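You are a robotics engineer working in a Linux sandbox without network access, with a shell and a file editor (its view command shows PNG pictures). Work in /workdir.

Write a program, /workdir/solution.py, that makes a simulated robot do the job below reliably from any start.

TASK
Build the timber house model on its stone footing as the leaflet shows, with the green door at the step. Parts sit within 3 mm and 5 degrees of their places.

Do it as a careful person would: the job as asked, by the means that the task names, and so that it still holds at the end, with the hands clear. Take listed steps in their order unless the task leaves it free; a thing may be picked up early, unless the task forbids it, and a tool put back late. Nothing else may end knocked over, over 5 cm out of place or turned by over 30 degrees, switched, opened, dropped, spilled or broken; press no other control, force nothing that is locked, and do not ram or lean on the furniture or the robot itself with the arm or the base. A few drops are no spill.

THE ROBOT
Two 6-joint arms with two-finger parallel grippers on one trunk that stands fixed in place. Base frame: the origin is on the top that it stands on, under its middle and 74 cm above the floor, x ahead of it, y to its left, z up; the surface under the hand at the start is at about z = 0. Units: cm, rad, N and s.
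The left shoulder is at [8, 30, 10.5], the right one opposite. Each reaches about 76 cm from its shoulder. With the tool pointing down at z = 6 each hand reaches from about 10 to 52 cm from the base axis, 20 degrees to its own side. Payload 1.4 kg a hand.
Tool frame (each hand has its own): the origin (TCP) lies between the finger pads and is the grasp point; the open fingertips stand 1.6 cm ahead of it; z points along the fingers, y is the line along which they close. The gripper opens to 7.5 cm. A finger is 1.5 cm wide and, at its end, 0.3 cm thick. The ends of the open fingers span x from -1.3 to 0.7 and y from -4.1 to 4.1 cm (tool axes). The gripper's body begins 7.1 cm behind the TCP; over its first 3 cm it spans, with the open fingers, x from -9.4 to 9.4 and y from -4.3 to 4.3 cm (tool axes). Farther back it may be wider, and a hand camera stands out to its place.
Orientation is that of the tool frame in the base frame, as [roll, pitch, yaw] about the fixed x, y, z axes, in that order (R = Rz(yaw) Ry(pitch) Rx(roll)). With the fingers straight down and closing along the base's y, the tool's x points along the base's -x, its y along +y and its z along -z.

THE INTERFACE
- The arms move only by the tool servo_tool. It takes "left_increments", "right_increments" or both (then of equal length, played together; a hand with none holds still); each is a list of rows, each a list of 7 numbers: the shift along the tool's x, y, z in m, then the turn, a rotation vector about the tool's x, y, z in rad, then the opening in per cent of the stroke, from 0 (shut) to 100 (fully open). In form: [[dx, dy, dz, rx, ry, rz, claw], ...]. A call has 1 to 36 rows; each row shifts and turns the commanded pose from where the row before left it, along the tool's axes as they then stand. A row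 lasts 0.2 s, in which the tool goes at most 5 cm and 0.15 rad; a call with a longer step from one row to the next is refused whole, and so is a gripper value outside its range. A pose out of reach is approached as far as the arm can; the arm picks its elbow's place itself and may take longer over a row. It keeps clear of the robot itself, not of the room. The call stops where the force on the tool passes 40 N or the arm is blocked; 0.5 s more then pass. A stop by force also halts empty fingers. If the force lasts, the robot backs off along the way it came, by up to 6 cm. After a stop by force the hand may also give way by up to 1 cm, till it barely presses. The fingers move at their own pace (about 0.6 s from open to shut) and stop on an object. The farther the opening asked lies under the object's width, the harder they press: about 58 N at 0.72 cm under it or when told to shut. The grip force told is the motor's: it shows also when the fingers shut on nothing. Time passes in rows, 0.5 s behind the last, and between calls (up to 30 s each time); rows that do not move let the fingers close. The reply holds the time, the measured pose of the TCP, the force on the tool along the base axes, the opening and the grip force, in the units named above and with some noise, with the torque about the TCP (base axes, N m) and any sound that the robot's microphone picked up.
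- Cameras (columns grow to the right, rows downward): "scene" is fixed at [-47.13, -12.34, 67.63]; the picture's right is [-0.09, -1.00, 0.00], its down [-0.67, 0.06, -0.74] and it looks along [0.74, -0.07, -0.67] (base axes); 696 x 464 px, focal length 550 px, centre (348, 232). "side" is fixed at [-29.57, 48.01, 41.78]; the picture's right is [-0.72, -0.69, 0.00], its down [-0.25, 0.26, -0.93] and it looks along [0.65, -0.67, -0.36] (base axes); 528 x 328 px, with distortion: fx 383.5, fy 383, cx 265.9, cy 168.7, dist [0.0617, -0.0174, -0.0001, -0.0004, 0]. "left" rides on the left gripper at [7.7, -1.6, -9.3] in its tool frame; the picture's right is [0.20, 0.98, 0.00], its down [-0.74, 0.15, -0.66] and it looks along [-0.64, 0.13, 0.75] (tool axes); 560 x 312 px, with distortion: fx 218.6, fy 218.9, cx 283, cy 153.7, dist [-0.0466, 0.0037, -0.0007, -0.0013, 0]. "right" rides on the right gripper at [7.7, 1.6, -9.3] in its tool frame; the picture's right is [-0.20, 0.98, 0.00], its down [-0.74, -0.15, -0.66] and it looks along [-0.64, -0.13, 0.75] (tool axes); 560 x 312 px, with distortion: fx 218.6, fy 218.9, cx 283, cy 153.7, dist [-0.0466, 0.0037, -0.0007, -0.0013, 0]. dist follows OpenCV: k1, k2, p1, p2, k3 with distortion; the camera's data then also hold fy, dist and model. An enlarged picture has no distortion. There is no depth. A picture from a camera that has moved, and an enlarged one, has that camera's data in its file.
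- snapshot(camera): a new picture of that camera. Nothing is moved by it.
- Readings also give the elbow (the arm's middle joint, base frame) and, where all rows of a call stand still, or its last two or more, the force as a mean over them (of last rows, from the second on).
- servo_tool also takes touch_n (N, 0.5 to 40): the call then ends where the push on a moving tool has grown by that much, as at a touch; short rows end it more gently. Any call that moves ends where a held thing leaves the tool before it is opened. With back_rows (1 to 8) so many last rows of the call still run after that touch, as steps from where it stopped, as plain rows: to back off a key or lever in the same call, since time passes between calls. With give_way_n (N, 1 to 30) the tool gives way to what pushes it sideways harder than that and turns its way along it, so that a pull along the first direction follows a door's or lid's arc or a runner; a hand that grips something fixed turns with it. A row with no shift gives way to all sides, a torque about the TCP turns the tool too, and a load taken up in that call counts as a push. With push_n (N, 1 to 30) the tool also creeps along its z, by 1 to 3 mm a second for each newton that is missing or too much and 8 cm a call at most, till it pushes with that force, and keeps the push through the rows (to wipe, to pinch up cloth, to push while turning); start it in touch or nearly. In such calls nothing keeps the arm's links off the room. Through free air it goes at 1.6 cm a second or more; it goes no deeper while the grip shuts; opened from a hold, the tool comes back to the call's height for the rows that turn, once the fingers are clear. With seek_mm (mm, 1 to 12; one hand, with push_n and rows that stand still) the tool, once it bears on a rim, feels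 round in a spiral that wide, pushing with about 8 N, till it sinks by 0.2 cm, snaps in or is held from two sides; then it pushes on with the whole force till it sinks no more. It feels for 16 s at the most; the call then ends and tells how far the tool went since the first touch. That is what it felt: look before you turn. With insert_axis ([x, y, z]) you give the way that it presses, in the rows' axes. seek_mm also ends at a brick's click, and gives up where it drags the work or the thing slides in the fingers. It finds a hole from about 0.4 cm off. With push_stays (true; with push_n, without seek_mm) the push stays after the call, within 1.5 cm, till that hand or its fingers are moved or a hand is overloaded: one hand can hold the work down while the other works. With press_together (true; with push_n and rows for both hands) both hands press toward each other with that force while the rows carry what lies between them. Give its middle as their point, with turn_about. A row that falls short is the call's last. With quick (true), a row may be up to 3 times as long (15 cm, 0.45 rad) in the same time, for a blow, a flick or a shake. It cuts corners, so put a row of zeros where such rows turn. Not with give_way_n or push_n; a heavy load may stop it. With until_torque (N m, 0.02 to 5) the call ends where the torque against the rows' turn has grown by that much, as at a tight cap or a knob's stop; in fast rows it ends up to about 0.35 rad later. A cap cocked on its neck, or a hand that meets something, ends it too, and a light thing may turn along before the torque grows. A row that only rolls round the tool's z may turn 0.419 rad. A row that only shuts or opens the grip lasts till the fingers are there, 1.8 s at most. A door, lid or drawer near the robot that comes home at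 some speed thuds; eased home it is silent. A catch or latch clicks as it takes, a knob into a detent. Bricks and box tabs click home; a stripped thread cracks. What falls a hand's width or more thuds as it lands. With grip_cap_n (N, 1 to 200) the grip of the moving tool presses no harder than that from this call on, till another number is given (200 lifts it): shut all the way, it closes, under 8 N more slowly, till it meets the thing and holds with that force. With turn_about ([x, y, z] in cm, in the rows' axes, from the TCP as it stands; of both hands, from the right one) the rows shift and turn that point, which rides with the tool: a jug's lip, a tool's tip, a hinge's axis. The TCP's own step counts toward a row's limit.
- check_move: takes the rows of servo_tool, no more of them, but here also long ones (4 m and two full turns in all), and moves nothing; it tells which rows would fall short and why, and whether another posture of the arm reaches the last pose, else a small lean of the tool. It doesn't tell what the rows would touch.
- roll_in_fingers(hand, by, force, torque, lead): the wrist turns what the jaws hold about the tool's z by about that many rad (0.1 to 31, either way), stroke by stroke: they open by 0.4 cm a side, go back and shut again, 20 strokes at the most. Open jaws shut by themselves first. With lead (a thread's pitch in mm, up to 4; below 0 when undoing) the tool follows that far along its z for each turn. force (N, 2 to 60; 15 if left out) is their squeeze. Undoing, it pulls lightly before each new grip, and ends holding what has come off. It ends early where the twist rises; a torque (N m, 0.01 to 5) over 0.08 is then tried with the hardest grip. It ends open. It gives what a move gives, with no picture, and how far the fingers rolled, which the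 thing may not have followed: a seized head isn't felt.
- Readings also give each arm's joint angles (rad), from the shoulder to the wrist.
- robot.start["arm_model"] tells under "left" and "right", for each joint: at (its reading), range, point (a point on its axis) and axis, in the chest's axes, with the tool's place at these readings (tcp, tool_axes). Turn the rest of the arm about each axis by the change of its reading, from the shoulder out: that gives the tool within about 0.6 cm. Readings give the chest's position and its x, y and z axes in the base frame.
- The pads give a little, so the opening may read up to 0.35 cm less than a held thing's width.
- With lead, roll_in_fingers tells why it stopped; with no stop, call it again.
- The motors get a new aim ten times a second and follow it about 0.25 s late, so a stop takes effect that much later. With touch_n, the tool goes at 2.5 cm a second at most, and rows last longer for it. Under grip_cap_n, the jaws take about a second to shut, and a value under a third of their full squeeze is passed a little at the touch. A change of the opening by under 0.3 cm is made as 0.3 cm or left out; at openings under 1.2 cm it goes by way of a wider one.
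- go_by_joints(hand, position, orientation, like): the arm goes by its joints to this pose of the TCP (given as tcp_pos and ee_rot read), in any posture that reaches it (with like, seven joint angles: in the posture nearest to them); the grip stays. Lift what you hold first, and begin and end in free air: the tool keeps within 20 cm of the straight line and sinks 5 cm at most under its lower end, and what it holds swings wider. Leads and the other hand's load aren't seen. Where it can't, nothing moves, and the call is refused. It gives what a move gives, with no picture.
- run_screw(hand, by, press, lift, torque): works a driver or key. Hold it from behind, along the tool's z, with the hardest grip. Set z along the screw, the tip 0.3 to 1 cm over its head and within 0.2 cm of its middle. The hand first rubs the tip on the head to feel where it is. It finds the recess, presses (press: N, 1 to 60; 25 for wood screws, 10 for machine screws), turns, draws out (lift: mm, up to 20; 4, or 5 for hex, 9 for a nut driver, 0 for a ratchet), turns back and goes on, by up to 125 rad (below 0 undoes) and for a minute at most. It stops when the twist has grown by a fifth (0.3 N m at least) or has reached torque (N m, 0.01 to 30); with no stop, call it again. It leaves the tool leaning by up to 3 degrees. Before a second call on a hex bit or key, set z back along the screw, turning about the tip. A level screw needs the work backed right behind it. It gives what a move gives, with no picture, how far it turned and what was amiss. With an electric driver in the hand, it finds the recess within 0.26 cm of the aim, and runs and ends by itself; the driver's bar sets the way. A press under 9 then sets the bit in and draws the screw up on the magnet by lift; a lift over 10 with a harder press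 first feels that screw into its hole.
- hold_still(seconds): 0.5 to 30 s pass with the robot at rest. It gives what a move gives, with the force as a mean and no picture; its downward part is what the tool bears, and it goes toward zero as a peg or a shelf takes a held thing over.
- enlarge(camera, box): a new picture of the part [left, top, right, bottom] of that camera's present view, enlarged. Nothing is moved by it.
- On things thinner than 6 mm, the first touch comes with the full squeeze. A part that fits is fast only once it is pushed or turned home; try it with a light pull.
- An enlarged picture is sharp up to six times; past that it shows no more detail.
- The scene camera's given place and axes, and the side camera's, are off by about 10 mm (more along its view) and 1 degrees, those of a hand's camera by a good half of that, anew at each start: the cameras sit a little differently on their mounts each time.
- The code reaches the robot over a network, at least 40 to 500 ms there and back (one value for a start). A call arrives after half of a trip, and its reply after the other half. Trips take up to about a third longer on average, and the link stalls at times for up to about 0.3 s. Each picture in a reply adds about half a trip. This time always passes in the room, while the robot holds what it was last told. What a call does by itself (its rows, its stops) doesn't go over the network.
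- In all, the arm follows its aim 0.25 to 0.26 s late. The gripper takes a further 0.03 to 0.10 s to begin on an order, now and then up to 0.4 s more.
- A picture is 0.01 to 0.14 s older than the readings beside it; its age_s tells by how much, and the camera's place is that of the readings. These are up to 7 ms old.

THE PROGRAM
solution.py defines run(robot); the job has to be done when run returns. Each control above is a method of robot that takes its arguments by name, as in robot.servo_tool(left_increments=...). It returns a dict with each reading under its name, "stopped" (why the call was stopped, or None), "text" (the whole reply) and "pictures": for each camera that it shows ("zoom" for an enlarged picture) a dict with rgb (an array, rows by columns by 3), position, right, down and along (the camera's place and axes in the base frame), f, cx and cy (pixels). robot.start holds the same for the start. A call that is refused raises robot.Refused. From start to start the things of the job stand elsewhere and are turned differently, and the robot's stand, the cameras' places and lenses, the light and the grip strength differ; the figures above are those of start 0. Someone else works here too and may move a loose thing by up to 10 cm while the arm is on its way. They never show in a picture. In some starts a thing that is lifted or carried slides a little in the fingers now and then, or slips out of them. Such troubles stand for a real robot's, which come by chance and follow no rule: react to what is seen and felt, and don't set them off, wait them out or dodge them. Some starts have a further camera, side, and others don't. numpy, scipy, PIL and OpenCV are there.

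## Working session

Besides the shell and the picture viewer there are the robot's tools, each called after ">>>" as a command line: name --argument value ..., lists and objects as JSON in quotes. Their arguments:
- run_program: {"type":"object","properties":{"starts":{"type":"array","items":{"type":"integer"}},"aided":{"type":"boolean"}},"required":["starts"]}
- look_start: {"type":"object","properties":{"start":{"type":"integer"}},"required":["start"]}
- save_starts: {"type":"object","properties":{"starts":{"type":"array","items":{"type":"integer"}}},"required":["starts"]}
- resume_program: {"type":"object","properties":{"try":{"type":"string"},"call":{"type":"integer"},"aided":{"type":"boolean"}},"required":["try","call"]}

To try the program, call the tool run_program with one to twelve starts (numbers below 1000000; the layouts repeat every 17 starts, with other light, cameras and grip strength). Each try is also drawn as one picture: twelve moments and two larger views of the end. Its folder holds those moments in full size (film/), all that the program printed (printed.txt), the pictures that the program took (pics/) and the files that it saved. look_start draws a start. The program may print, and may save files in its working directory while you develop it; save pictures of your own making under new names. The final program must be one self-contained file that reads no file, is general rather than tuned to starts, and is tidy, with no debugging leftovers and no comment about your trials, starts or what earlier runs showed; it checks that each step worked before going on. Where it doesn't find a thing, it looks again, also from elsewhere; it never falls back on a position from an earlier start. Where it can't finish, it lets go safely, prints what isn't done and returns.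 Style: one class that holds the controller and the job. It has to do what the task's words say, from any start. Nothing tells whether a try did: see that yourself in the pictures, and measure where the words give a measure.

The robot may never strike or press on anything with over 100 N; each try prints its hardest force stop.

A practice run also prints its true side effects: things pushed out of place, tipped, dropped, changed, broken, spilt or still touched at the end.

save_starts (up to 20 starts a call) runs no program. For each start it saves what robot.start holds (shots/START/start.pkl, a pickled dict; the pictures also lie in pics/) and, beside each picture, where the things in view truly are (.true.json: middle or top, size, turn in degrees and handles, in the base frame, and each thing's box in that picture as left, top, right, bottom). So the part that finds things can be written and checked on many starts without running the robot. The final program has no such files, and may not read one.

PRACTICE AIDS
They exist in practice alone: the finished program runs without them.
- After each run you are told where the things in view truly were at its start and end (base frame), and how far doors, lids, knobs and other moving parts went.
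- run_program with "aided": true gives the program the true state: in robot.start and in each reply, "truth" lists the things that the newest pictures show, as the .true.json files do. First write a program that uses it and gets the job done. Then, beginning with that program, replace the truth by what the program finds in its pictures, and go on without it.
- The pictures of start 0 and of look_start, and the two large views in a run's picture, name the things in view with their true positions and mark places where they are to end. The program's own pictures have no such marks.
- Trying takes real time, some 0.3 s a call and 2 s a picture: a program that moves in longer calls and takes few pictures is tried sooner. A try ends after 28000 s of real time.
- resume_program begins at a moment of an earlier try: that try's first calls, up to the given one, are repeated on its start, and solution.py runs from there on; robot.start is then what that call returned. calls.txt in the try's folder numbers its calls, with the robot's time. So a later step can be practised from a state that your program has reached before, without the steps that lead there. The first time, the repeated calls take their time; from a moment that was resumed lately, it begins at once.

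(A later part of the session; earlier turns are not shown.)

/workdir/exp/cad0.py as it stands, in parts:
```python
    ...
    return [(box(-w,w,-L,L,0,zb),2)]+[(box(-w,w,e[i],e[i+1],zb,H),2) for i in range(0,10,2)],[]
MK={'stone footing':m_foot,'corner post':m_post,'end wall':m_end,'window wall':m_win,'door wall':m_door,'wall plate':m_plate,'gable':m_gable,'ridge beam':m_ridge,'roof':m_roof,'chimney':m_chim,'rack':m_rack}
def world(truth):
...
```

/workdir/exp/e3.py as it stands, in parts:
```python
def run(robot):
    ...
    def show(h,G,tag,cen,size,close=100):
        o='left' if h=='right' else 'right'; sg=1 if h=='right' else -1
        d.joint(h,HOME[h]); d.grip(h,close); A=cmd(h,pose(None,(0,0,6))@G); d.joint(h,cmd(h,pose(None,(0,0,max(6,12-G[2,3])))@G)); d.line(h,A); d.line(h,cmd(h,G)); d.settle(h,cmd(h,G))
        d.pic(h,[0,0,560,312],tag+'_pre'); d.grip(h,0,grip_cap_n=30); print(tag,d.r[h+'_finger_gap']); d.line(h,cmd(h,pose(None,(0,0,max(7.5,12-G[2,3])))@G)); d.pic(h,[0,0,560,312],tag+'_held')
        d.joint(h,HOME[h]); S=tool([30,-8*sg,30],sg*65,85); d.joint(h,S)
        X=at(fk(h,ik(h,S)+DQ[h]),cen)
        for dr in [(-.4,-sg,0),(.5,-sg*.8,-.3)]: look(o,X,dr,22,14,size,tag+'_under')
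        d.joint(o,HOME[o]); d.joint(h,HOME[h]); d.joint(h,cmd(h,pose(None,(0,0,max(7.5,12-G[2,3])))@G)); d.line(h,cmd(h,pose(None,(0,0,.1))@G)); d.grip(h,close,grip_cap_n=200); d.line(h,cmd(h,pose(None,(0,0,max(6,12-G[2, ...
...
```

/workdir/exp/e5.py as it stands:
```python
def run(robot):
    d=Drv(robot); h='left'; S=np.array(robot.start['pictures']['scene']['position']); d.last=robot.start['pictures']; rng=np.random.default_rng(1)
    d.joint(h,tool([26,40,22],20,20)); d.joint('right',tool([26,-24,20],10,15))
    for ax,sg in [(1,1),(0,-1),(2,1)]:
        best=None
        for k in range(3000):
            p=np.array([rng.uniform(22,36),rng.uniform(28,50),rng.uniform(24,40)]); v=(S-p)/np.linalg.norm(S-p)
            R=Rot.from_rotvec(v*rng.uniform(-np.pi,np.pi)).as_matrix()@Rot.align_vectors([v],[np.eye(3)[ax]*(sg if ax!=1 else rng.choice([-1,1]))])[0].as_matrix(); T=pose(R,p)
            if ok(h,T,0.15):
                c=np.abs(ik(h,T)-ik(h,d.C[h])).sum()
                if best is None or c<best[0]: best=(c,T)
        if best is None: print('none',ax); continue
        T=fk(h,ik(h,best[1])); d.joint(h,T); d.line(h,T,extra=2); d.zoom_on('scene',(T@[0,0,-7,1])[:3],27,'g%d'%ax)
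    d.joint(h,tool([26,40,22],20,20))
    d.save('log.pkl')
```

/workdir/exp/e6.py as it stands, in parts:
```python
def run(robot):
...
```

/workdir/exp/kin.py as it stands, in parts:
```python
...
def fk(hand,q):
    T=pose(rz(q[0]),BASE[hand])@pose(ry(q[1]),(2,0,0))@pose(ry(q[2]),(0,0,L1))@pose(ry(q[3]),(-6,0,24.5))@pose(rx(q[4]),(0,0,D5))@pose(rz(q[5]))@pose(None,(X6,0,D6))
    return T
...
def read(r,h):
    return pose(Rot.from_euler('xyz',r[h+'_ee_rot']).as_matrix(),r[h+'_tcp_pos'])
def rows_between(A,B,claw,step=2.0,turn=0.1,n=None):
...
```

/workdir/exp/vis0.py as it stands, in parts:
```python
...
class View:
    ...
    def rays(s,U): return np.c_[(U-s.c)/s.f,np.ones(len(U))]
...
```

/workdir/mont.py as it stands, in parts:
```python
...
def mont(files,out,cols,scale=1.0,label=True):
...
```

```bash
mkdir -p /workdir/src && cd /workdir/src && cat > a_math.py <<'E'
"""Build the timber house model with two arms and their cameras.

The parts are known solids. A Kalman filter fits their edges to the pictures and so
estimates both where they are and how far the arms' readings are off. Each part is
looked at, picked with a grasp that also suits its place, lined up by eye, lowered
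and checked. Units: cm, rad, N.
"""
import itertools
from types import SimpleNamespace as Record

import cv2
import numpy as np
from scipy.ndimage import gaussian_filter1d, maximum_filter, maximum_filter1d
from scipy.spatial import ConvexHull
from scipy.spatial.transform import Rotation

DEG = np.pi / 180


# ---------------------------------------------------------------- rigid motions

def turn(axis, angle):
    angle = np.asarray(angle, float)
    pose = np.zeros(angle.shape + (4, 4)) + np.eye(4)
    i, j = (axis + 1) % 3, (axis + 2) % 3
    pose[..., i, i] = pose[..., j, j] = np.cos(angle)
    pose[..., j, i], pose[..., i, j] = np.sin(angle), -np.sin(angle)
    return pose


def shift(x=0.0, y=0.0, z=0.0):
    offset = np.stack(np.broadcast_arrays(x, y, z), -1)
    pose = np.zeros(offset.shape[:-1] + (4, 4)) + np.eye(4)
    pose[..., :3, 3] = offset
    return pose


def frame(axes, origin=(0, 0, 0)):
    """The pose whose x, y and z axes lie nearest to the three given ones."""
    left, _, right = np.linalg.svd(np.transpose(axes))
    pose = shift(*origin)
    pose[:3, :3] = left @ right
    return pose


def inv(pose):
    return np.linalg.inv(pose)


def apply(pose, points):
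    return points @ np.swapaxes(pose[..., :3, :3], -1, -2) + pose[..., None, :3, 3]


def from_twist(twist):
    pose = shift(*twist[:3])
    pose[:3, :3] = Rotation.from_rotvec(twist[3:]).as_matrix()
    return pose


def to_twist(pose):
    return np.r_[pose[:3, 3], Rotation.from_matrix(pose[:3, :3]).as_rotvec()]


def adjoint(pose):
    """Takes a small twist in the pose's own axes to the base frame."""
    rotation = pose[:3, :3]
    lever = np.cross(pose[:3, 3], rotation.T).T
    return np.block([[rotation, lever], [np.zeros((3, 3)), rotation]])


def unit(vectors):
    return vectors / np.maximum(np.linalg.norm(vectors, axis=-1, keepdims=True), 1e-9)


# ---------------------------------------------------------------- the robot

JOINT_AXES = (2, 1, 1, 1, 0, 2)
JOINT_OFFSETS = shift(np.array([0, 2, 0, -6, 0, 0]), 0, np.array([0, 0, 26.4, 24.5, 7.4, 0]))
TCP = shift(4.4, 0, 16.62)
LOWER = np.array([-2.583, -1.536, 0.035, -1.536, -1.536, -2.059])
UPPER = np.array([2.583, 2.059, 3.054, 1.536, 1.536, 2.059])
FRICTION = np.array([0.006, 0.010, 0.012, 0.005, 0.010, 0.010])  # how far a joint trails its aim
LINK_MASSES = np.array([0, 1.47, 0.98, 0.47, 0.4, 0.7])
LINK_CENTRES = np.array([[0, 0, 0], [0, 0, 13], [-5, 0, 12], [0, 0, 5], [0, 0, 2], [0.5, 0, 6]])
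STROKE = 7.5

# What the filter learns of an arm, six numbers each: (expected value, spread).
ARM_ERRORS = (
    ([0, -0.015, 0, 0, 0, 0], [0.03, 0.03, 0.03, 0.045, 0.045, 0.045]),         # joint zeros
    ([0, 0.0012, 0.0004, 0.005, 0.009, 0], [1e-4, 1e-3, 1e-3, 5e-3, 8e-3, 1e-4]),  # sag per N m
    ([0.45, 0.07, 0.05, 0.1, 0.08, 0.14], [0.15, 0.06, 0.06, 0.1, 0.08, 0.1]),  # play per lag
    ([0] * 6, [0.001, 0.001, 0.0012, 0.0015, 0.0015, 0.0015]),                  # the rest
    ([0] * 6, [1.0, 1.0, 0.25, 0.009, 0.009, 0.002]),                           # shoulder's place
    ([0] * 6, [0.45, 0.45, 0.9, 0.01, 0.01, 0.01]),                             # camera's mount
)

# The robot's bulk as balls (x, y, z, radius), link by link.
LINK_BALLS = (
    [(0, 0, -6, 4.6), (2, 0, 0, 4.8)],
    [(0, 0, z, 3.8) for z in (5, 9, 13, 17, 21)] + [(0, 0, 26.4, 5)],
    [(-4, 0, 3, 4.8), (-6, 0, 24.5, 4.5)] + [(-6, 0, z, 3.7) for z in (7, 11, 15, 19)],
    [(-3.5, 0, 2, 3.8), (-5, 0, 7.4, 4.2)],
    [(0, 0, 0, 4)],
)
HAND_BALLS = ([(x, y, -7.5, 1.7) for x in (-8.4, -5.8, -3.2, -0.6) for y in (-3.4, -1.1, 1.1, 3.4)]
              + [(-4.4, 0, z, 3.4) for z in (-11, -14)] + [(-8.4, 0, -9.8, 1.8)]
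              + [(x, 0, -11.8, 1.3) for x in (0, 2, 4, 6)])
FINGER_ROWS = ((1.3, -0.9, 0.3), (0.7, -1.5, 0.36), (0, -2.2, 0.46), (-0.8, -3, 0.6),  # z, far x, radius
               (-1.8, -4, 0.8), (-3, -5.4, 1), (-4.5, -8, 1.3), (-6, -9.6, 1.5))
FINGER_BALLS = np.array([(x, r, z, r) for z, far, r in FINGER_ROWS
                         for x in np.linspace(0.7 - r, far + r, 2 + int((0.7 - far - 2 * r) / (1.3 * r)))])
MAST_BALLS = np.array([(0, 0, 2, 5), (0, 0, 8, 4), (-13, 0, 65, 7.5)]
                      + [(max(-0.38 * (z - 8), -15), 0, z, 2.7) for z in range(12, 61, 3)])


def link_poses(angles):
    """The six links in the shoulder's frame; the angles may come in any array of sixes."""
    poses, pose = [], np.eye(4)
    for k, axis in enumerate(JOINT_AXES):
        pose = pose @ JOINT_OFFSETS[k] @ turn(axis, angles[..., k])
        poses.append(pose)
    return np.stack(poses, -3)


def forward(angles):
    return link_poses(angles)[..., 5, :, :] @ TCP


def inverse(pose):
    """Joint angles for tool poses in the shoulder's frame; nan where out of reach."""
    upper, fore, bend = 26.4, np.hypot(24.5, 6), np.arctan2(6, 24.5)
    wrist = (pose @ inv(TCP))[..., :3, 3]
    pan = np.arctan2(wrist[..., 1], wrist[..., 0])
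    rest = turn(2, -pan) @ pose
    pitch = np.arctan2(rest[..., 0, 2], rest[..., 2, 2]) % (2 * np.pi)
    out = np.hypot(wrist[..., 0], wrist[..., 1]) - 2 - 7.4 * np.sin(pitch)
    up = wrist[..., 2] - 7.4 * np.cos(pitch)
    cosine = (out ** 2 + up ** 2 - upper ** 2 - fore ** 2) / (2 * upper * fore)
    elbow = np.arccos(np.where(np.abs(cosine) < 1, cosine, np.nan))
    lean = np.arctan2(out, up) - np.arctan2(fore * np.sin(elbow), upper + fore * cosine)
    return np.stack([pan, lean, elbow + bend, pitch - lean - elbow - bend,
                     -np.arcsin(np.clip(rest[..., 1, 2], -1, 1)),
                     np.arctan2(rest[..., 1, 0], rest[..., 1, 1])], -1)


def joint_room(angles):
    """How far the angles are from joint limits and from a straight or locked arm."""
    room = np.minimum(angles - LOWER, UPPER - angles) - [0, 0, 0.45, 0, 0.2, 0]
    wrist = link_poses(angles)[..., 4, :2, 3]
    off_axis = (wrist[..., 0] * np.cos(angles[..., 0]) + wrist[..., 1] * np.sin(angles[..., 0]) - 9) / 20
    return np.nan_to_num(np.minimum(room.min(-1), off_axis), nan=-1)


def gravity_torques(angles):
    poses = link_poses(angles)
    centres = apply(poses, LINK_CENTRES[:, None])[..., 0, :]
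    torques = []
    for k, axis in enumerate(JOINT_AXES):
        lever = LINK_MASSES[k:] @ (centres[..., k:, :] - poses[..., k, None, :3, 3])
        torques.append((np.cross(lever, [0, 0, -0.0981]) * poses[..., k, :3, axis]).sum(-1))
    return np.stack(torques, -1)


# ---------------------------------------------------------------- the parts

CREAM, BLACK, PINE, BROWN, RED, WHITE, GREEN, GREY = range(8)
PAINTS = (  # hue, least and most brightness, tolerance
    ((1, 0.92, 0.785), 55, 250, 0.035), ((1, 0.97, 0.97), 0, 48, 0.12),
    ((1, 0.77, 0.48), 35, 255, 0.06), ((1, 0.58, 0.32), 12, 190, 0.06),
    ((1, 0.25, 0.22), 10, 190, 0.13), ((1, 0.99, 0.97), 75, 255, 0.035),
    ((0.35, 1, 0.5), 12, 160, 0.15), ((1, 1, 1), 45, 200, 0.035))


def box(x0, x1, y0, y1, z0, z1):
    return np.array(list(itertools.product((x0, x1), (y0, y1), (z0, z1))), float)


def block(half_x, half_y, z0, z1, x=0.0):
    return box(x - half_x, x + half_x, -half_y, half_y, z0, z1)


def prism(axis, start, end, outline):
    return np.array([np.insert(np.array(p, float), axis, t) for p in outline for t in (start, end)])


def rod(x, *rings):
    return np.array([(x + r * np.cos(a), r * np.sin(a), z) for z, r in rings
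                     for a in np.arange(12) * np.pi / 6])


def footing_solids():
    solids = [(block(4.97, 8, 1.3, 2.5), CREAM)]
    for side in (-1, 1):
        span = (0, 6 * side - 1.03, 6 * side + 1.03)
        solids.append((box(7.03 * side, 10 * side, -8, 8, 1.3, 2.5), CREAM))
        solids.append((prism(*span, [(s * y, z) for s in (-1, 1)
                                     for y, z in ((2.96, 1.3), (2.96, 2.36), (2.85, 2.5))]), CREAM))
        solids += [(prism(*span, [(8 * s, 1.3), (8 * s, 2.5), (5.15 * s, 2.5), (5.04 * s, 2.36),
                                  (5.04 * s, 1.3)]), CREAM) for s in (-1, 1)]
    return solids + [(block(10, 8, 0, 1.3), BLACK), (box(-1.78, 1.78, -7.38, -5.82, 2.5, 2.97), PINE)]


def post_solids():
    lip = [(-1, 0), (-0.355, 0), (-0.355, 7.65), (-0.5, 7.8), (-1, 7.8)]
    corner = np.vstack([box(0.355, 1, 0.355, 1, 0, 7.65), box(0.5, 1, 0.5, 1, 7.8, 7.8)[::2]])
    return [(box(-1, 0.5, -1, 0.5, 0, 7.8), BROWN), (prism(0, 0.5, 1, lip), BROWN),
            (prism(1, 0.5, 1, lip), BROWN), (corner, BROWN),
            (rod(0, (7.8, 0.355), (9.45, 0.355), (9.8, 0.2)), PINE)]


def wall_solids(half_length, half_window, *windows):
    return [(block(half_length, 0.3, 0, 6.5), RED)] + [
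        (block(half_window, 0.305, 2.74, 5.11, x), WHITE) for x in windows]


def gable_solids():
    return [(block(1, 5.8, 0, 1.2), BROWN), (block(0.4, 0.65, 1.2, 3.45), RED)] + [
        (prism(0, -0.4, 0.4, [(0.65 * s, 1.2), (5.8 * s, 1.2), (0.8 * s, 4.7), (0.65 * s, 4.55)]), RED)
        for s in (-1, 1)]


def roof_solids():
    return [(block(8.6, 0.9, 5, 6.4), BLACK)] + [
        (prism(0, -8.6, 8.6, [(6.88 * s, 0), (7.2 * s, 0.47), (0.9 * s, 5.03), (0.6 * s, 4.53)]), BLACK)
        for s in (-1, 1)]


def rack_solids():
    cuts = [-10.1] + [y + 0.38 * s for y in SLOTS for s in (-1, 1)] + [10.1]
    return [(block(3.9, 10.1, 0, 0.6), PINE)] + [
        (box(-3.9, 3.9, a, b, 0.6, 2.18), PINE) for a, b in zip(cuts[::2], cuts[1::2])]


SLOTS = (-8.25, -2.75, 2.75, 8.25)
SOLIDS = {  # each thing as convex solids with their paints; the origin is the middle of its foot
    "footing": footing_solids(),
    "post": post_solids(),
    "end wall": wall_solids(3.425, 1.115, 0),
    "window wall": wall_solids(5.425, 1.0, -2.33, 2.33),
    "door wall": wall_solids(5.425, 1.12, -3.2, 3.2) + [(block(1.41, 0.305, 0.01, 5.36), WHITE),
                                                        (block(1.1, 0.31, 0.02, 5.05), GREEN)],
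    "plate": [(block(7.6, 0.985, 0, 1), PINE)] + [(rod(x, (-0.005, 0.41), (1.005, 0.41)), BLACK)
                                                  for x in (-6, 6)],
    "gable": gable_solids(),
    "ridge beam": [(block(7.8, 0.6, 0.62, 2), PINE), (block(5.55, 0.6, 0, 0.62), PINE),
                   (block(0.4, 0.4, 2, 5.2), PINE)],
    "roof": roof_solids(),
    "chimney": [(block(1.1, 1.1, 0, 3), WHITE), (block(0.46, 0.46, -0.005, 3.005), BLACK)],
    "rack": rack_solids(),
    "full rack": rack_solids() + [(box(-3.425, 3.425, y - 0.3, y + 0.3, 0.6, 7.1), RED) for y in SLOTS],
    "leaflet": [(prism(0, -21, 21, [(-9.65, 0), (-9.35, 0), (3.0, 26.5), (2.7, 26.5)]), WHITE),
                (block(21, 9.65, 0, 0.3), WHITE),
                (prism(0, -13, 13, [(-9.35, 0.3), (9.65, 0.3), (-1, 18)]), WHITE)],
}


def depths(shape, points):
    """For each point and solid: how far outside of it the point lies (at least)."""
    return np.maximum.reduceat(points @ shape.planes[:, :3].T + shape.planes[:, 3], shape.first, axis=-1)


def make_shape(kind):
    """The faces of a thing, and points along its edges."""
    planes, paints, points, ways, lengths = [], [], [], [], []
    for corners, paint in SOLIDS[kind]:
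        faces = np.unique(ConvexHull(corners).equations.round(6), axis=0)
        planes.append(faces)
        paints += [paint] * len(faces)
        on_face = np.abs(corners @ faces[:, :3].T + faces[:, 3]) < 1e-4
        for i, j in itertools.combinations(range(len(corners)), 2):
            if (on_face[i] & on_face[j]).sum() >= 2:
                edge = corners[j] - corners[i]
                count = int(np.clip(round(np.linalg.norm(edge) / 0.25), 1, 60))
                points += list(corners[i] + np.outer(np.arange(count) + 0.5, edge / count))
                ways += [unit(edge)] * count
                lengths += [np.linalg.norm(edge)] * count
    corners = np.vstack([c for c, _ in SOLIDS[kind]])
    sizes = [len(p) for p in planes]
    shape = Record(planes=np.vstack(planes), first=np.cumsum([0] + sizes[:-1]), paints=np.array(paints),
                   solid=np.repeat(np.arange(len(sizes)), sizes), corners=corners,
                   low=corners.min(0), high=corners.max(0))
    shape.middle, shape.radius = (shape.low + shape.high) / 2, np.linalg.norm(shape.high - shape.low) / 2

    # Keep only edges that show: not those buried, or where two solids of one paint lie flush.
    points, ways, lengths = np.array(points), np.array(ways), np.array(lengths)
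    across = unit(np.cross(ways, [0.31, 0.52, 0.79]))
    around = np.arange(24)[:, None, None] * np.pi / 12
    depth = depths(shape, points + 0.003 * (across * np.cos(around) + np.cross(ways, across) * np.sin(around)))
    inside = depth.min(-1) < 0
    shows = np.flatnonzero((inside.sum(0) < 24) & (inside.sum(0) != 12) | (kind == "footing") & (
        np.abs(points[:, 2] - 1.3) < 1e-6) & (inside.sum(0) == 12))
    shows = shows[np.sort(np.unique((points[shows] * 20).round(), axis=0, return_index=True)[1])]
    shape.points, shape.ways, shape.lengths = points[shows], ways[shows], lengths[shows]
    shape.skin = shape.points[np.unique((shape.points / 1.2).round(), axis=0, return_index=True)[1]]
    if kind == "footing":  # the sockets' walls lie in deep shade
        upright = np.abs(shape.planes[:, 2]) < 0.1
        shape.paints[upright & (np.abs(shape.planes[:, 3]) < 7.5) & (shape.paints == CREAM)] = BLACK
    return shape


SHAPES = {kind: make_shape(kind) for kind in SOLIDS}


def cast(scene, rays):
    """Where rays from the origin first meet the scene, a list of (shape, pose)."""
    hit = Record(depth=np.full(len(rays), 1e3), paint=np.full(len(rays), -1), normal=np.zeros((len(rays), 3)))
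    headings = unit(rays)
    for shape, pose in scene:
        middle = pose[:3, :3] @ shape.middle + pose[:3, 3]
        near = np.flatnonzero(middle @ middle - (headings @ middle) ** 2 < shape.radius ** 2)
        if not len(near):
            continue
        normals = shape.planes[:, :3] @ pose[:3, :3].T
        slope = rays[near] @ normals.T + 1e-12
        reach = (normals @ pose[:3, 3] - shape.planes[:, 3]) / slope
        entering = np.where(slope < 0, reach, -1e9)
        enter = np.maximum.reduceat(entering, shape.first, axis=1)
        leave = np.minimum.reduceat(np.where(slope > 0, reach, 1e9), shape.first, axis=1)
        enter[(enter > leave) | (enter < 0)] = 1e9
        nearer = enter.min(1) < hit.depth[near]
        near, enter = near[nearer], enter[nearer]
        face = np.where(shape.solid == enter.argmin(1)[:, None], entering[nearer], -1e9).argmax(1)
        hit.depth[near], hit.paint[near], hit.normal[near] = enter.min(1), shape.paints[face], normals[face]
    return hit


def distance(scene, points, limit=12.0):
    """How far the points are from the scene at least, up to the limit."""
    flat = points.reshape(-1, 3)
    least = np.full(len(flat), limit)
    for shape, pose in scene:
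        middle = pose[:3, :3] @ shape.middle + pose[:3, 3]
        near = np.flatnonzero(((flat - middle) ** 2).sum(1) < (shape.radius + limit) ** 2)
        local = apply(inv(pose), flat[near])
        rough = np.linalg.norm(np.maximum(np.abs(local - shape.middle) - shape.high + shape.middle, 0), axis=1)
        close = rough < least[near]
        fine = depths(shape, local[close]).min(-1)
        near = near[close]
        least[near] = np.minimum(least[near], np.where(fine > 0, np.maximum(fine, rough[close]), fine))
    return least.reshape(points.shape[:-1])
E
cat > /tmp/t.py <<'E'
import time; t=time.time()
exec(open('/workdir/src/a_math.py').read()); print(time.time()-t)
for k,s in SHAPES.items(): print(k,len(s.planes),len(s.points),len(s.skin))
import sys; sys.path.insert(0,'/workdir/exp'); import kin
q=np.array([.3,.4,1.2,1.0,.3,-.5]); print(np.abs(shift(6,30,10.5)@forward(q)-kin.fk('left',q)).max(), inverse(forward(q)), gravity_torques(q), joint_room(q), len(FINGER_BALLS))
E
python3 /tmp/t.py
```

```text
0.9460515975952148
footing 74 1408 250
post 54 580 55
end wall 12 292 30
window wall 18 420 46
door wall 30 640 55
plate 34 336 60
gable 24 480 70
ridge beam 18 392 30
roof 18 916 151
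chimney 12 152 22
rack 36 1026 164
full rack 60 1906 242
leaflet 17 1138 279
7.105427357601002e-15 [ 0.3  0.4  1.2  1.   0.3 -0.5] [ 0.          9.01150377  5.70971015  0.74371929 -0.13768362  0.01611592] 0.536 38
```

```bash
cd /workdir/src && python3 - <<'E'
s=open('a_math.py').read()
old=s[s.index("    inside = depth.min(-1) < 0\n"):s.index("    shows = shows[np.sort(")]
new='''    inside, paint = depth.min(-1) < 0, shape.paints[shape.first][depth.argmin(-1)]
    mixed = np.where(inside, paint, -1).max(0) > np.where(inside, paint, 99).min(0)
    shows = np.flatnonzero((inside.sum(0) < 24) & ((inside.sum(0) != 12) | mixed))
'''
s=s.replace(old,new)
s=s.replace("    shape.skin =","    shape.steps = shape.lengths / np.clip((shape.lengths / 0.25).round(), 1, 60)\n    shape.skin =")
s=s.replace("from scipy.ndimage","from scipy.linalg import block_diag\nfrom scipy.ndimage")
open('a_math.py','w').write(s)
E
cat > b_pic.py <<'E'


# ---------------------------------------------------------------- pictures

def paint_table():
    """How well each colour, in steps of four, fits each paint."""
    colours = np.stack(np.meshgrid(*[np.arange(2, 256, 4.0)] * 3, indexing="ij"), -1).reshape(-1, 3)
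    size = np.linalg.norm(colours, axis=1)
    fits = []
    for hue, least, most, tolerance in PAINTS:
        brightness = np.clip(colours @ hue / np.dot(hue, hue), least, most)
        miss = np.linalg.norm(colours - np.outer(brightness, hue), axis=1)
        fits.append(np.exp(-0.5 * (miss / (4 + tolerance * size)) ** 2))
    return np.stack(fits, -1).astype(np.float32)


PAINT_FIT = paint_table()
REACH = 24                                    # how far from an expected edge it is sought, px
OFFSETS = np.arange(-REACH, REACH + 0.1, 0.5)


def colour_index(rgb):
    level = np.clip(rgb, 0, 255).astype(np.int32) >> 2
    return (level[..., 0] << 12) + (level[..., 1] << 6) + level[..., 2]


def project(view, points):
    return view.centre + view.focal * points[..., :2] / np.maximum(points[..., 2:], 0.1)


def rays_through(view, pixels):
    return np.c_[(pixels - view.centre) / view.focal, np.ones(len(pixels))]


def in_sight(view, points):
    """Which points (camera frame) are in the picture and not behind the robot."""
    pixels = project(view, points)
    size = np.array(view.rgb.shape[1::-1])
    within = (points[..., 2] > 2) & (pixels > 3).all(-1) & (pixels < size - 4).all(-1)
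    column, row = np.moveaxis(np.clip(pixels, 0, size - 1).astype(int), -1, 0)
    return within & (view.robot_depth[row, column] > points[..., 2])


def ball_depths(view, balls):
    """A picture of how near the balls (camera frame) come."""
    depth = np.full(view.rgb.shape[:2], 1e3, np.float32)
    for ball in balls[np.argsort(-balls[:, 2])]:
        centre, radius = ball[:3], ball[3]
        pixel = project(view, centre)
        if centre[2] > radius + 1 and np.abs(pixel).max() < 3000:
            size = view.focal * radius * np.linalg.norm(centre) / centre[2] ** 2 + 2
            cv2.circle(depth, pixel.astype(int), int(size), float(centre[2] - radius - 1.5), -1)
    return depth


def edge_points(view, scene, wanted, coarse):
    """Points on those edges of the wanted things of a scene (camera frame) that should show clearly."""
    found = []
    for index in wanted:
        shape, pose = scene[index]
        points = apply(pose, shape.points)
        stride = int(max(1, 4 * coarse * points[:, 2].mean() / (0.25 * view.focal)))
        pick = np.arange(0, len(points), stride)
        pick = pick[in_sight(view, points[pick])]
        found.append(np.c_[points[pick], shape.ways[pick] @ pose[:3, :3].T, shape.steps[pick] * stride,
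                           shape.lengths[pick], np.full(len(pick), index)])
    found = np.vstack(found)
    found = found[cast(scene, found[:, :3] / found[:, 2:3]).depth > found[:, 2] - 0.04]
    points, ways, steps, lengths = found[:, :3], found[:, 3:6], found[:, 6], found[:, 7]
    pixels = project(view, points)
    along = (project(view, points + 0.01 * ways) - pixels) * 100
    normals = unit(along)[:, ::-1] * [-1, 1]
    sides = [cast(scene, rays_through(view, pixels + gap * coarse * normals)) for gap in (-2.2, -0.4, 0.4, 2.2)]

    def alike(a, b):
        smooth = ((a.normal * b.normal).sum(1) > 0.5) & (np.abs(a.depth - b.depth) < 1)
        return (a.paint == b.paint) & (smooth | (a.paint < 0))

    keep = alike(*sides[:2]) & alike(*sides[2:]) & ~alike(*sides[1:3])
    weights = np.minimum(2 * steps / np.clip(lengths, 0.8, 5),
                         np.minimum(steps * np.linalg.norm(along, axis=1) / (8 * coarse), 0.7))
    return Record(points=points[keep], pixels=pixels[keep], normals=normals[keep], weights=weights[keep],
                  paints=np.c_[sides[1].paint, sides[2].paint][keep], thing=found[keep, 8].astype(int))


def edge_profiles(view, edges, coarse):
    """Across each edge point: how much each place looks like that edge, and where steps in colour lie."""
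    image = view.rgb.astype(np.float32)
    if coarse > 1:
        image = cv2.GaussianBlur(image, (0, 0), 0.6 * coarse)
    line = edges.pixels[:, None] + coarse * OFFSETS[:, None] * edges.normals[:, None]
    colours = 0
    for aside in (-1.5, 0, 1.5):
        places = (line + aside * coarse * edges.normals[:, None, ::-1] * [1, -1]).astype(np.float32)
        colours += cv2.remap(image, places, None, cv2.INTER_CUBIC, borderMode=cv2.BORDER_REPLICATE) / 3
    slope = 2 * np.linalg.norm(gaussian_filter1d(colours, 2, axis=1, order=1, mode="nearest"), axis=2)
    likeness = np.minimum(slope / (2.5 + 0.05 * colours.max(2)), 1) ** 2
    index = colour_index(colours)
    for side, way in ((0, -1), (1, 1)):
        own, other = edges.paints[:, side, None], edges.paints[:, 1 - side, None]
        fit = np.where(own >= 0, PAINT_FIT[index, own], 1 - 0.7 * PAINT_FIT[index, other] * (other != WHITE))
        beside = np.clip(np.arange(len(OFFSETS)) + way * np.array([[3], [6]]), 0, len(OFFSETS) - 1)
        likeness *= 0.1 + 0.9 * np.sqrt(fit[:, beside].max(1))
    before, after = np.roll(slope, 1, 1), np.roll(slope, -1, 1)
    peaks = (slope >= before) & (slope > after)
    peaks[:, [0, -1]] = False
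    fraction = 0.5 * (before - after) / np.minimum(before - 2 * slope + after, -1e-6)
    return likeness * peaks, OFFSETS + 0.5 * np.clip(fraction, -1, 1)


def best_shifts(modes, likeness, weights, random):
    """Random search for the mix of modes (px per spread) that lays the most points on their edges."""
    rows = np.arange(len(modes))[:, None]
    mean, spread = np.zeros(modes.shape[1]), np.eye(modes.shape[1]) * 1.2
    for _ in range(9):
        tries = mean[:, None] + spread @ random.normal(size=(len(mean), 500))
        blur = np.clip(0.3 * np.sqrt(((modes @ spread) ** 2).sum(1).mean()), 0.8, 4)
        wide = gaussian_filter1d(maximum_filter1d(likeness, int(2 * blur) * 2 + 1, axis=1), 2 * blur, axis=1)
        column = np.clip((modes @ tries + REACH) * 2 + 0.5, 0, len(OFFSETS) - 1).astype(int)
        best = tries[:, np.argsort(0.5 * (tries ** 2).sum(0) - 2 * weights @ wide[rows, column])[:30]]
        mean = best.mean(1)
        spread = np.linalg.cholesky(0.7 * np.atleast_2d(np.cov(best)) + 0.2 * spread @ spread.T)
    return mean


def pattern(shape, pose, height, cell):
    """A level cut through a thing at rest: positive where it is, negative just around it."""
    half = int((np.linalg.norm(apply(pose, shape.corners)[:, :2], axis=1).max() + 1.5) / cell)
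    x, y = np.meshgrid(*[np.arange(-half, half + 1) * cell] * 2, indexing="ij")
    depth = depths(shape, apply(inv(pose), np.c_[x.ravel(), y.ravel(), np.full(x.size, height)]))
    inside = (depth.min(1) < 0.2 * cell).reshape(x.shape)
    paint = shape.paints[shape.first][np.where(depth < 0.2 * cell, np.arange(depth.shape[1]), -1).max(1)]
    around = maximum_filter(inside, 2 * int(1.3 / cell) + 1) & ~maximum_filter(inside, 3)
    return np.where(inside, paint.reshape(x.shape), -1), around
E
cat > c_filter.py <<'E'


# ---------------------------------------------------------------- the builder

# Spreads of a pose: x, y, z in cm, then turns about these axes.
ON_TABLE = np.array([0.5, 0.5, 0.002, 1e-4, 1e-4, 0.1])
IN_SLOT = np.array([0.4, 0.03, 0.01, 0.01, 0.001, 0.008])


class HouseBuilder:
    def __init__(self, robot):
        self.robot = robot
        self.random = np.random.default_rng(0)
        self.cov = np.zeros((0, 0))
        self.things = []
        self.arms = [self.make_arm("left", 1), self.make_arm("right", -1)]
        self.cameras = {arm.name: arm for arm in self.arms}
        for name in set(robot.start["pictures"]) & {"scene", "side"}:
            picture = robot.start["pictures"][name]
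            self.cameras[name] = Record(
                name=name, errors=np.zeros(6), at=self.add_states([1, 1, 2, 0.018, 0.018, 0.018]), lens=picture,
                mount=frame([picture[axis] for axis in ("right", "down", "along")], picture["position"]))
        self.take_readings(robot.start, fresh=True)

    def make_arm(self, name, side):
        expected, spread = np.concatenate(ARM_ERRORS, axis=1)
        mount = frame([[0.203 * side, 0.979, 0], [-0.739, 0.153 * side, -0.657], [-0.643, 0.134 * side, 0.754]],
                      (7.7, -1.6 * side, -9.3))
        return Record(name=name, side=side, shoulder=shift(6, 30 * side, 10.5), mount=mount, errors=expected,
                      at=self.add_states(spread), lens=self.robot.start["pictures"][name], claw=100, held=None,
                      stance=None)

    # ------------------------------------------------------------ what is known, and how well

    def add_states(self, spread):
        at = slice(len(self.cov), len(self.cov) + len(spread))
        self.cov = block_diag(self.cov, np.diag(np.square(spread)))
        return at

    def add_thing(self, kind, pose, spread, parent=None):
        thing = Record(kind=kind, shape=SHAPES[kind], at=self.add_states(spread), placed=False)
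        self.things.append(thing)
        self.attach(thing, parent, pose, spread)
        return thing

    def drop_last_thing(self):
        end = self.things.pop().at.start
        self.cov = self.cov[:end, :end]

    def attach(self, thing, parent, pose, spread, pivot=None):
        """From now on the thing goes with the parent: the table (None), another thing or an arm."""
        thing.parent, thing.local = parent, pose
        thing.pivot = shift(*pose[:3, 3]) if pivot is None else pivot
        self.cov[thing.at, :] = self.cov[:, thing.at] = 0
        self.doubt(thing, spread)

    def doubt(self, thing, spread):
        self.cov[thing.at, thing.at] += np.diag(np.square(spread))

    def belief(self):
        return (self.cov.copy(), [(c, c.errors.copy()) for c in self.cameras.values()],
                [(t, t.local) for t in self.things])

    def restore(self, belief):
        self.cov = belief[0].copy()
        for camera, errors in belief[1]:
            camera.errors = errors.copy()
        for thing, local in belief[2]:
            thing.local = local

    def correct(self, change):
        for camera in self.cameras.values():
            camera.errors = camera.errors + change[camera.at]
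        for thing in self.things:
            thing.local = thing.pivot @ from_twist(change[thing.at]) @ inv(thing.pivot) @ thing.local

    def take_readings(self, reply, fresh=False):
        """Note how the arms stand; fresh, where that is also what they are told to hold."""
        for arm in self.arms:
            pose = shift(*reply[arm.name + "_tcp_pos"])
            pose[:3, :3] = Rotation.from_euler("xyz", reply[arm.name + "_ee_rot"]).as_matrix()
            read = inverse(inv(arm.shoulder) @ pose)
            if fresh is True or fresh is arm:
                arm.aim = read
            if arm.stance:
                self.forget(arm, np.abs(read - arm.stance.read).max() / 0.15)
            arm.stance = Record(read=read, torque=gravity_torques(read), gap=reply[arm.name + "_finger_gap"],
                                lag=np.clip(read - arm.aim, -1.3 * FRICTION, 1.3 * FRICTION))
            arm.force = np.array(reply[arm.name + "_force"])

    def forget(self, arm, amount):
        """The small errors that follow no rule change as the arm moves."""
        rest, kept = np.arange(18, 24), np.exp(-amount)
        arm.errors[rest] *= kept
        rest += arm.at.start
        self.cov[rest, :] *= kept
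        self.cov[:, rest] *= kept
        self.cov[rest, rest] += (1 - kept ** 2) * np.square(ARM_ERRORS[3][1])

    def shoulder(self, arm):
        return arm.shoulder @ from_twist(arm.errors[24:30])

    def angles(self, arm, stance=None):
        """The true joint angles."""
        stance = stance or arm.stance
        zero, sag, play, rest = arm.errors[:24].reshape(4, 6)
        return stance.read + zero + sag * stance.torque + play * stance.lag + rest

    def locate(self, item, stance=None):
        """The pose of a thing or an arm's tool, and its twist for each of the filter's numbers."""
        slopes = np.zeros((6, len(self.cov)))
        if item is None:
            return np.eye(4), slopes
        if hasattr(item, "shoulder"):
            stance, shoulder = stance or item.stance, self.shoulder(item)
            links = shoulder @ link_poses(self.angles(item, stance))
            axes = links[range(6), :3, JOINT_AXES]
            twists = np.vstack([np.cross(links[:, :3, 3], axes).T, axes.T])
            slopes[:, item.at][:, :30] = np.hstack([twists, twists * stance.torque, twists * stance.lag, twists,
                                                    adjoint(shoulder)])
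            return links[5] @ TCP, slopes
        pose, slopes = self.locate(item.parent)
        slopes[:, item.at] = adjoint(pose @ item.pivot)
        return pose @ item.local, slopes

    def pose(self, item):
        return self.locate(item)[0]

    def viewpoint(self, camera, stance=None):
        pose, slopes = self.locate(camera if hasattr(camera, "shoulder") else None, stance)
        pose = pose @ camera.mount @ from_twist(camera.errors[-6:])
        slopes[:, camera.at][:, -6:] = adjoint(pose)
        return pose, slopes

    def scene(self, without=(), seen_from=np.eye(4)):
        return [(t.shape, inv(seen_from) @ self.pose(t)) for t in self.things if not any(t is w for w in without)]

    def balls(self, arm, angles, gap):
        """Centres and radii of the balls that make up an arm, fingers first."""
        links = self.shoulder(arm) @ link_poses(angles)
        lens = arm.mount @ from_twist(arm.errors[-6:]) @ [0, 0, -1.2, 1]
        finger = FINGER_BALLS + [0, gap / 2, 0, 0]
        hand = np.vstack([finger, finger * [1, -1, 1, 1], [*lens[:3], 2.1], HAND_BALLS])
        groups = [(links[..., 5, :, :] @ TCP, hand)]
        groups += [(links[..., k, :, :], np.array(LINK_BALLS[k])) for k in range(4, -1, -1)]
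        return (np.concatenate([apply(pose, balls[:, :3]) for pose, balls in groups], -2),
                np.concatenate([balls[:, 3] for _, balls in groups]))

    def standing_balls(self, arm):
        return np.column_stack(self.balls(arm, self.angles(arm), arm.stance.gap))

    # ------------------------------------------------------------ seeing

    def make_view(self, camera, picture):
        view = Record(camera=camera, stance=getattr(camera, "stance", None), rgb=picture["rgb"],
                      focal=picture["f"], centre=np.array([picture["cx"], picture["cy"]]) - 0.5)
        balls = np.vstack([MAST_BALLS] + [self.standing_balls(arm) for arm in self.arms])
        balls[:, :3] = apply(inv(self.viewpoint(camera)[0]), balls[:, :3])
        view.robot_depth = ball_depths(view, balls)
        return view

    def pixel_slopes(self, view, points, directions, owners):
        """How points (camera frame) of things move in the picture along directions, for each filter number."""
        pose, own = self.viewpoint(view.camera, view.stance)
        push = np.c_[directions, -(directions * points[:, :2]).sum(1) / points[:, 2]] * view.focal / points[:, 2:]
        push = push @ pose[:3, :3].T
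        wrench = np.c_[push, np.cross(apply(pose, points), push)]
        slopes = np.zeros((len(points), len(self.cov)))
        for index in set(owners):
            slopes[owners == index] = wrench[owners == index] @ (self.locate(self.things[index])[1] - own)
        return slopes

    def evidence(self, view, wanted, cov):
        """The edges of the wanted things in a view, at a scale that suits the doubt."""
        pose = self.viewpoint(view.camera, view.stance)[0]
        scene = self.scene(seen_from=pose)
        coarse = 1.0
        while True:
            edges = edge_points(view, scene, wanted, coarse)
            if len(edges.points) < 4:
                return None
            slopes = self.pixel_slopes(view, edges.points, edges.normals, edges.thing) / coarse
            doubt = np.percentile(np.sqrt(((slopes @ cov) * slopes).sum(1)), 90)
            if doubt < 0.4 * REACH or coarse > 1:
                break
            coarse = min(doubt / (0.35 * REACH), 4)
        likeness, places = edge_profiles(view, edges, coarse)
        grounded = (apply(pose, edges.points)[:, 2] < 0.15) & (edges.paints.min(1) < 0)
        noise = 0.35 ** 2 + (0.012 * view.focal / coarse / edges.points[:, 2]) ** 2
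        plain = edges.paints[:, 0] != edges.paints[:, 1]
        return Record(slopes=slopes, likeness=likeness, places=places, thing=edges.thing,
                      weights=edges.weights * np.where(grounded, 0.3, 1), noise=noise * np.where(grounded, 4, 1),
                      telling=np.where(plain, 1, 0.4), coarse=np.full(len(slopes), coarse))

    def fit(self, views, things=None):
        """Fit the things and the cameras to the views.

        Each thing is left with .shown, how much of its edges should show, and .match, the share that does.
        """
        wanted = [k for k, t in enumerate(self.things) if things is None or any(t is w for w in things)]
        for index in wanted:
            self.things[index].shown = self.things[index].match = 0.0
        prior, cov, moved = inv(self.cov), self.cov, np.zeros(len(self.cov))
        for attempt in range(5):
            found = [e for e in (self.evidence(view, wanted, cov) for view in views) if e]
            if not found:
                return
            edges = Record(**{key: np.concatenate([vars(e)[key] for e in found]) for key in vars(found[0])})
            step = self.search(edges, cov)
            rows = np.arange(len(edges.slopes))
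            for gate in (2.5, 1.8, 1.3, 1.1, 1.1):
                gate = gate * np.sqrt(edges.noise + 0.88)
                misses = edges.places - (edges.slopes @ step)[:, None]
                scores = edges.likeness * np.exp(-0.5 * (misses / gate[:, None]) ** 2)
                nearest = scores.argmax(1)
                weights = edges.weights * scores[rows, nearest] / edges.noise
                weights /= 1 + misses[rows, nearest] ** 2 / (4 * edges.noise)
                gained = edges.slopes.T @ (weights[:, None] * edges.slopes)
                step = np.linalg.solve(prior + gained,
                                       edges.slopes.T @ (weights * edges.places[rows, nearest]) - prior @ moved)
            self.correct(step)
            moved += step
            cov = inv(prior + gained / 4)
            if np.abs(edges.slopes @ step).max() < 3 and edges.coarse.max() == 1:
                break
        cov = inv(prior + gained)
        self.cov = (cov + cov.T) / 2
        for index in wanted:
            weights = edges.weights * edges.telling * (edges.thing == index)
            thing = self.things[index]
            thing.shown = weights.sum()
            thing.match = weights @ np.minimum(2 * scores[rows, nearest], 1) / max(thing.shown, 1e-6)

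    def search(self, edges, cov):
        """A first guess at the correction, where the doubt spans more than a pixel or so."""
        root = np.linalg.cholesky((cov + cov.T) / 2)
        pick = slice(None, None, 1 + len(edges.slopes) // 500)
        modes, weights = edges.slopes[pick] @ root, edges.weights[pick] * pick.step
        power, ways = np.linalg.eigh(modes.T @ (weights[:, None] * modes))
        ways = ways[:, power > 15][:, -14:]
        if not ways.size:
            return np.zeros(len(cov))
        return root @ ways @ best_shifts(modes @ ways, edges.likeness[pick], weights, self.random)
E
cat > /workdir/dev.py <<'E'
"""development helpers (not part of the solution)"""
import sys,pickle,json,time,glob,os
sys.path.insert(0,'/workdir'); from mont import mont
def load(parts='abcdefg'):
    src=''.join(open(f).read() for f in sorted(glob.glob('/workdir/src/[%s]_*.py'%parts)))
    open('/tmp/sol.py','w').write(src); sys.path.insert(0,'/tmp'); import sol; return sol
S=load(); globals().update({k:v for k,v in vars(S).items() if not k.startswith('__')})
np.set_printoptions(precision=2,suppress=True,linewidth=170)
NAMES={'stone footing':'footing','corner post':'post','wall plate':'plate','house leaflet':'leaflet'}
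def truth_world(things):
    W=[]
    for t in things:
        k=NAMES.get(t['name'],t['name'])
        if k not in SHAPES: continue
        if k=='post' and t['centre'][2]<2: continue
        W.append((k,shift(*t['centre'][:2],0.6*k.endswith('wall'))@turn(2,t['yaw']*DEG)))
    return W
def layout(n): return truth_world(json.load(open(f'/workdir/shots/{n%17}/pics/000_scene.true.json'))['things'])
def draw(b,view,sc=2,mask=False):
    im=cv2.resize(view.rgb[...,::-1].copy(),None,fx=sc,fy=sc,interpolation=cv2.INTER_CUBIC)
    if mask:
        cs,_=cv2.findContours((view.robot_depth<900).astype(np.uint8),cv2.RETR_LIST,cv2.CHAIN_APPROX_NONE); cv2.polylines(im,[(c*sc).astype(np.int32) for c in cs],True,(255,128,0),1)
    if not b.things: return im
    P=b.viewpoint(view.camera,view.stance)[0]; e=edge_points(view,b.scene(seen_from=P),range(len(b.things)),1)
    if len(e.points)<2: return im
    lk,pl=edge_profiles(view,e,1); s=(lk*np.exp(-.5*(pl/1.1)**2)).max(1)
    for u,g in zip(e.pixels,s): cv2.circle(im,tuple(((u+.5)*sc*8-4).astype(int)),8,(0,255,0) if g>.35 else (0,255,255) if g>.12 else (255,0,255),-1,cv2.LINE_AA,3)
    return im
def old_log(run,tags=None):
    L=pickle.load(open(f'/workdir/runs/{run}/log.pkl','rb')); n=int(run.split('start')[1])
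    st=pickle.load(open(f'/workdir/shots/{n}/start.pkl' if os.path.exists(f'/workdir/shots/{n}') else f'/workdir/shots/{n%17}/start.pkl','rb'))
    b=HouseBuilder(Record(start=st)); V=[]
    for e in L:
        if e['cam'] not in('left','right') or (tags and not tags(e)): continue
        for a in b.arms: a.aim=inverse(inv(a.shoulder)@e['cmd'][a.name])
        b.take_readings(e['read']); V.append(b.make_view(b.cameras[e['cam']],e['pic'])); V[-1].tag=e['cam'][0]+e['tag']
    return b,V,n
E
cd /workdir && cat > /tmp/t.py <<'E'
import sys; sys.path.insert(0,'/workdir')
from dev import *
b,V,n=old_log('010_start28')
for k,T in layout(n): b.add_thing(k,T,ON_TABLE*[.1,.1,1,1,1,.1])
ims=[]
for v in sorted(V,key=lambda v:(v.tag[1:] not in('far10','far50'),v.focal>250)):
    t=time.time(); b.fit([v]); print(v.tag,'%.2f'%(time.time()-t),' '.join('%s %.0f/%.2f'%(t.kind[:3],t.shown,t.match) for t in b.things if t.shown>2))
    if v.tag in('lfar10','rfar50') : ims.append(draw(b,v,1.1,True))
for a in b.arms: print(a.errors.reshape(6,6)*[[57.3],[57.3],[1],[57.3],[1],[1]])
mont(ims,'v/a.png',3)
E
python3 /tmp/t.py
```

```text
lfar10 0.30 foo 74/0.95 pos 11/0.95 pos 21/0.95 win 19/0.40 end 15/0.65 end 15/0.49 doo 27/0.32 pla 3/0.99 gab 18/0.92 gab 23/0.93 rid 8/0.92 roo 18/0.91
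lfar50 0.20 foo 65/0.98 pos 19/0.95 pos 3/0.73 pos 11/0.63 win 8/0.30 end 21/0.59 pla 12/0.97 gab 14/0.89 gab 15/0.91 rid 5/0.98 roo 17/0.96
rfar10 0.24 foo 39/0.69 pla 18/0.95 gab 18/0.62 gab 17/0.68 rid 18/0.96 roo 22/0.99 chi 10/0.92
rfar50 0.17 foo 29/0.66 pos 15/0.95 pos 4/0.37 pos 2/0.95 pla 13/0.98 pla 18/0.89 gab 13/0.56 gab 15/0.66 rid 17/0.96 roo 18/1.00 chi 12/0.94
lfar10 0.11 foo 83/0.92 pos 18/0.97 pla 4/0.93 gab 25/0.92 gab 26/0.95 rid 10/0.99 roo 8/0.88
lfar10 0.08 foo 9/1.00 pos 20/0.98 pos 30/0.91 win 25/0.29 end 22/0.69 end 18/0.42 doo 36/0.27
lfar50 0.05 foo 9/0.95 pla 21/0.96 gab 8/0.95 gab 5/0.99 rid 6/0.96
lfar50 0.10 foo 73/0.92 pos 32/0.95 pos 5/0.66 pos 24/0.63 win 8/0.31 end 23/0.48 gab 8/0.95
rfar10 0.03 chi 16/0.93
rfar10 0.11 foo 52/0.63 pla 25/0.97 gab 24/0.65 gab 26/0.73 rid 27/0.92 chi 16/0.91
rfar50 0.07 pla 3/0.93 pla 16/0.99 gab 4/0.63 gab 14/0.64 rid 22/0.99 roo 10/1.00 chi 17/0.89
rfar50 0.06 foo 7/0.55 pos 8/0.89 pla 19/0.99 pla 12/1.00 gab 8/0.82 gab 10/0.79 rid 8/0.97
lfar-30 0.06 foo 28/0.96 pos 13/0.55 win 7/0.60 end 8/0.85 end 17/0.48 doo 24/0.33
lfar90 0.06 foo 46/0.95 pos 9/0.85 pla 14/0.93 pla 4/0.91 gab 18/0.94 gab 17/0.94 rid 6/0.94 roo 11/0.97
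lnear120 0.08 foo 3/0.80 pos 2/0.81 pla 15/0.93 pla 15/0.93 gab 5/0.95 rid 21/0.98 chi 4/0.89
lnear65 0.08 foo 51/0.97 pos 18/0.90 pos 15/0.76 pos 19/0.68 end 9/0.59 pla 13/0.93 pla 10/0.93 gab 4/0.86 gab 7/0.91 rid 13/0.94
lnear10 0.10 foo 49/0.97 pos 19/0.97 pos 14/0.96 pos 14/0.91 win 3/0.85 end 10/0.66 end 7/0.36 doo 23/0.21 pla 8/0.93 pla 7/0.85 gab 20/0.93 gab 19/0.92 rid 9/0.95 roo 24/0.85
rfar-30 0.03 roo 16/1.00 chi 11/0.82
rfar90 0.07 foo 27/0.63 pos 3/0.86 pos 9/0.93 pla 16/0.90 pla 16/0.96 gab 17/0.68 gab 18/0.84 rid 20/0.97
rnear120 0.11 foo 42/0.82 pos 13/0.89 pos 5/0.92 pos 7/0.64 win 4/0.33 end 11/0.55 doo 4/0.23 pla 17/0.87 pla 13/0.96 gab 6/0.86 gab 5/0.97 rid 9/0.99
rnear65 0.05 foo 16/0.45 pla 12/0.94 pla 15/0.88 gab 4/0.63 gab 3/0.37 rid 11/0.81 roo 20/0.99 chi 12/0.85
rnear10 0.07 foo 42/0.72 pla 17/0.93 pla 16/0.93 gab 17/0.54 gab 12/0.71 rid 16/0.97 roo 14/1.00 chi 9/0.94
lfar-30 0.08 foo 30/0.90 pos 19/0.33 win 23/0.51 end 9/0.72 end 22/0.38 doo 23/0.39
lfar-30 0.03 doo 17/0.45
lfar90 0.01 
lfar90 0.09 foo 56/0.91 pos 12/0.67 pla 11/0.90 pla 6/0.84 gab 24/0.80 gab 14/0.92 rid 6/0.97
rfar-30 0.01 
rfar-30 0.03 roo 18/1.00 chi 15/0.89
rfar90 0.10 foo 7/0.21 pla 23/0.97 pla 21/0.99 gab 23/0.71 gab 23/0.73 rid 29/0.98
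rfar90 0.01 
[[ 0.3   0.77  1.13 -1.3  -0.77  0.05]
 [ 0.    0.06  0.02  0.05  0.59 -0.  ]
 [ 0.27  0.02  0.05  0.14 -0.18  0.11]
 [ 0.    0.    0.   -0.   -0.    0.  ]
 [-0.23 -0.03  0.28  0.01 -0.03  0.  ]
 [-0.19  0.09 -0.14  0.   -0.02  0.  ]]
[[ 0.15  0.24 -0.07  2.15 -0.72  0.38]
 [ 0.    0.04  0.02  0.22  0.59 -0.  ]
 [ 0.49 -0.1  -0.27  0.16 -0.05  0.27]
 [ 0.    0.   -0.    0.   -0.    0.  ]
 [ 0.55 -0.42 -0.02  0.01 -0.02  0.  ]
 [-0.13 -0.03  0.1  -0.   -0.02  0.03]]
```

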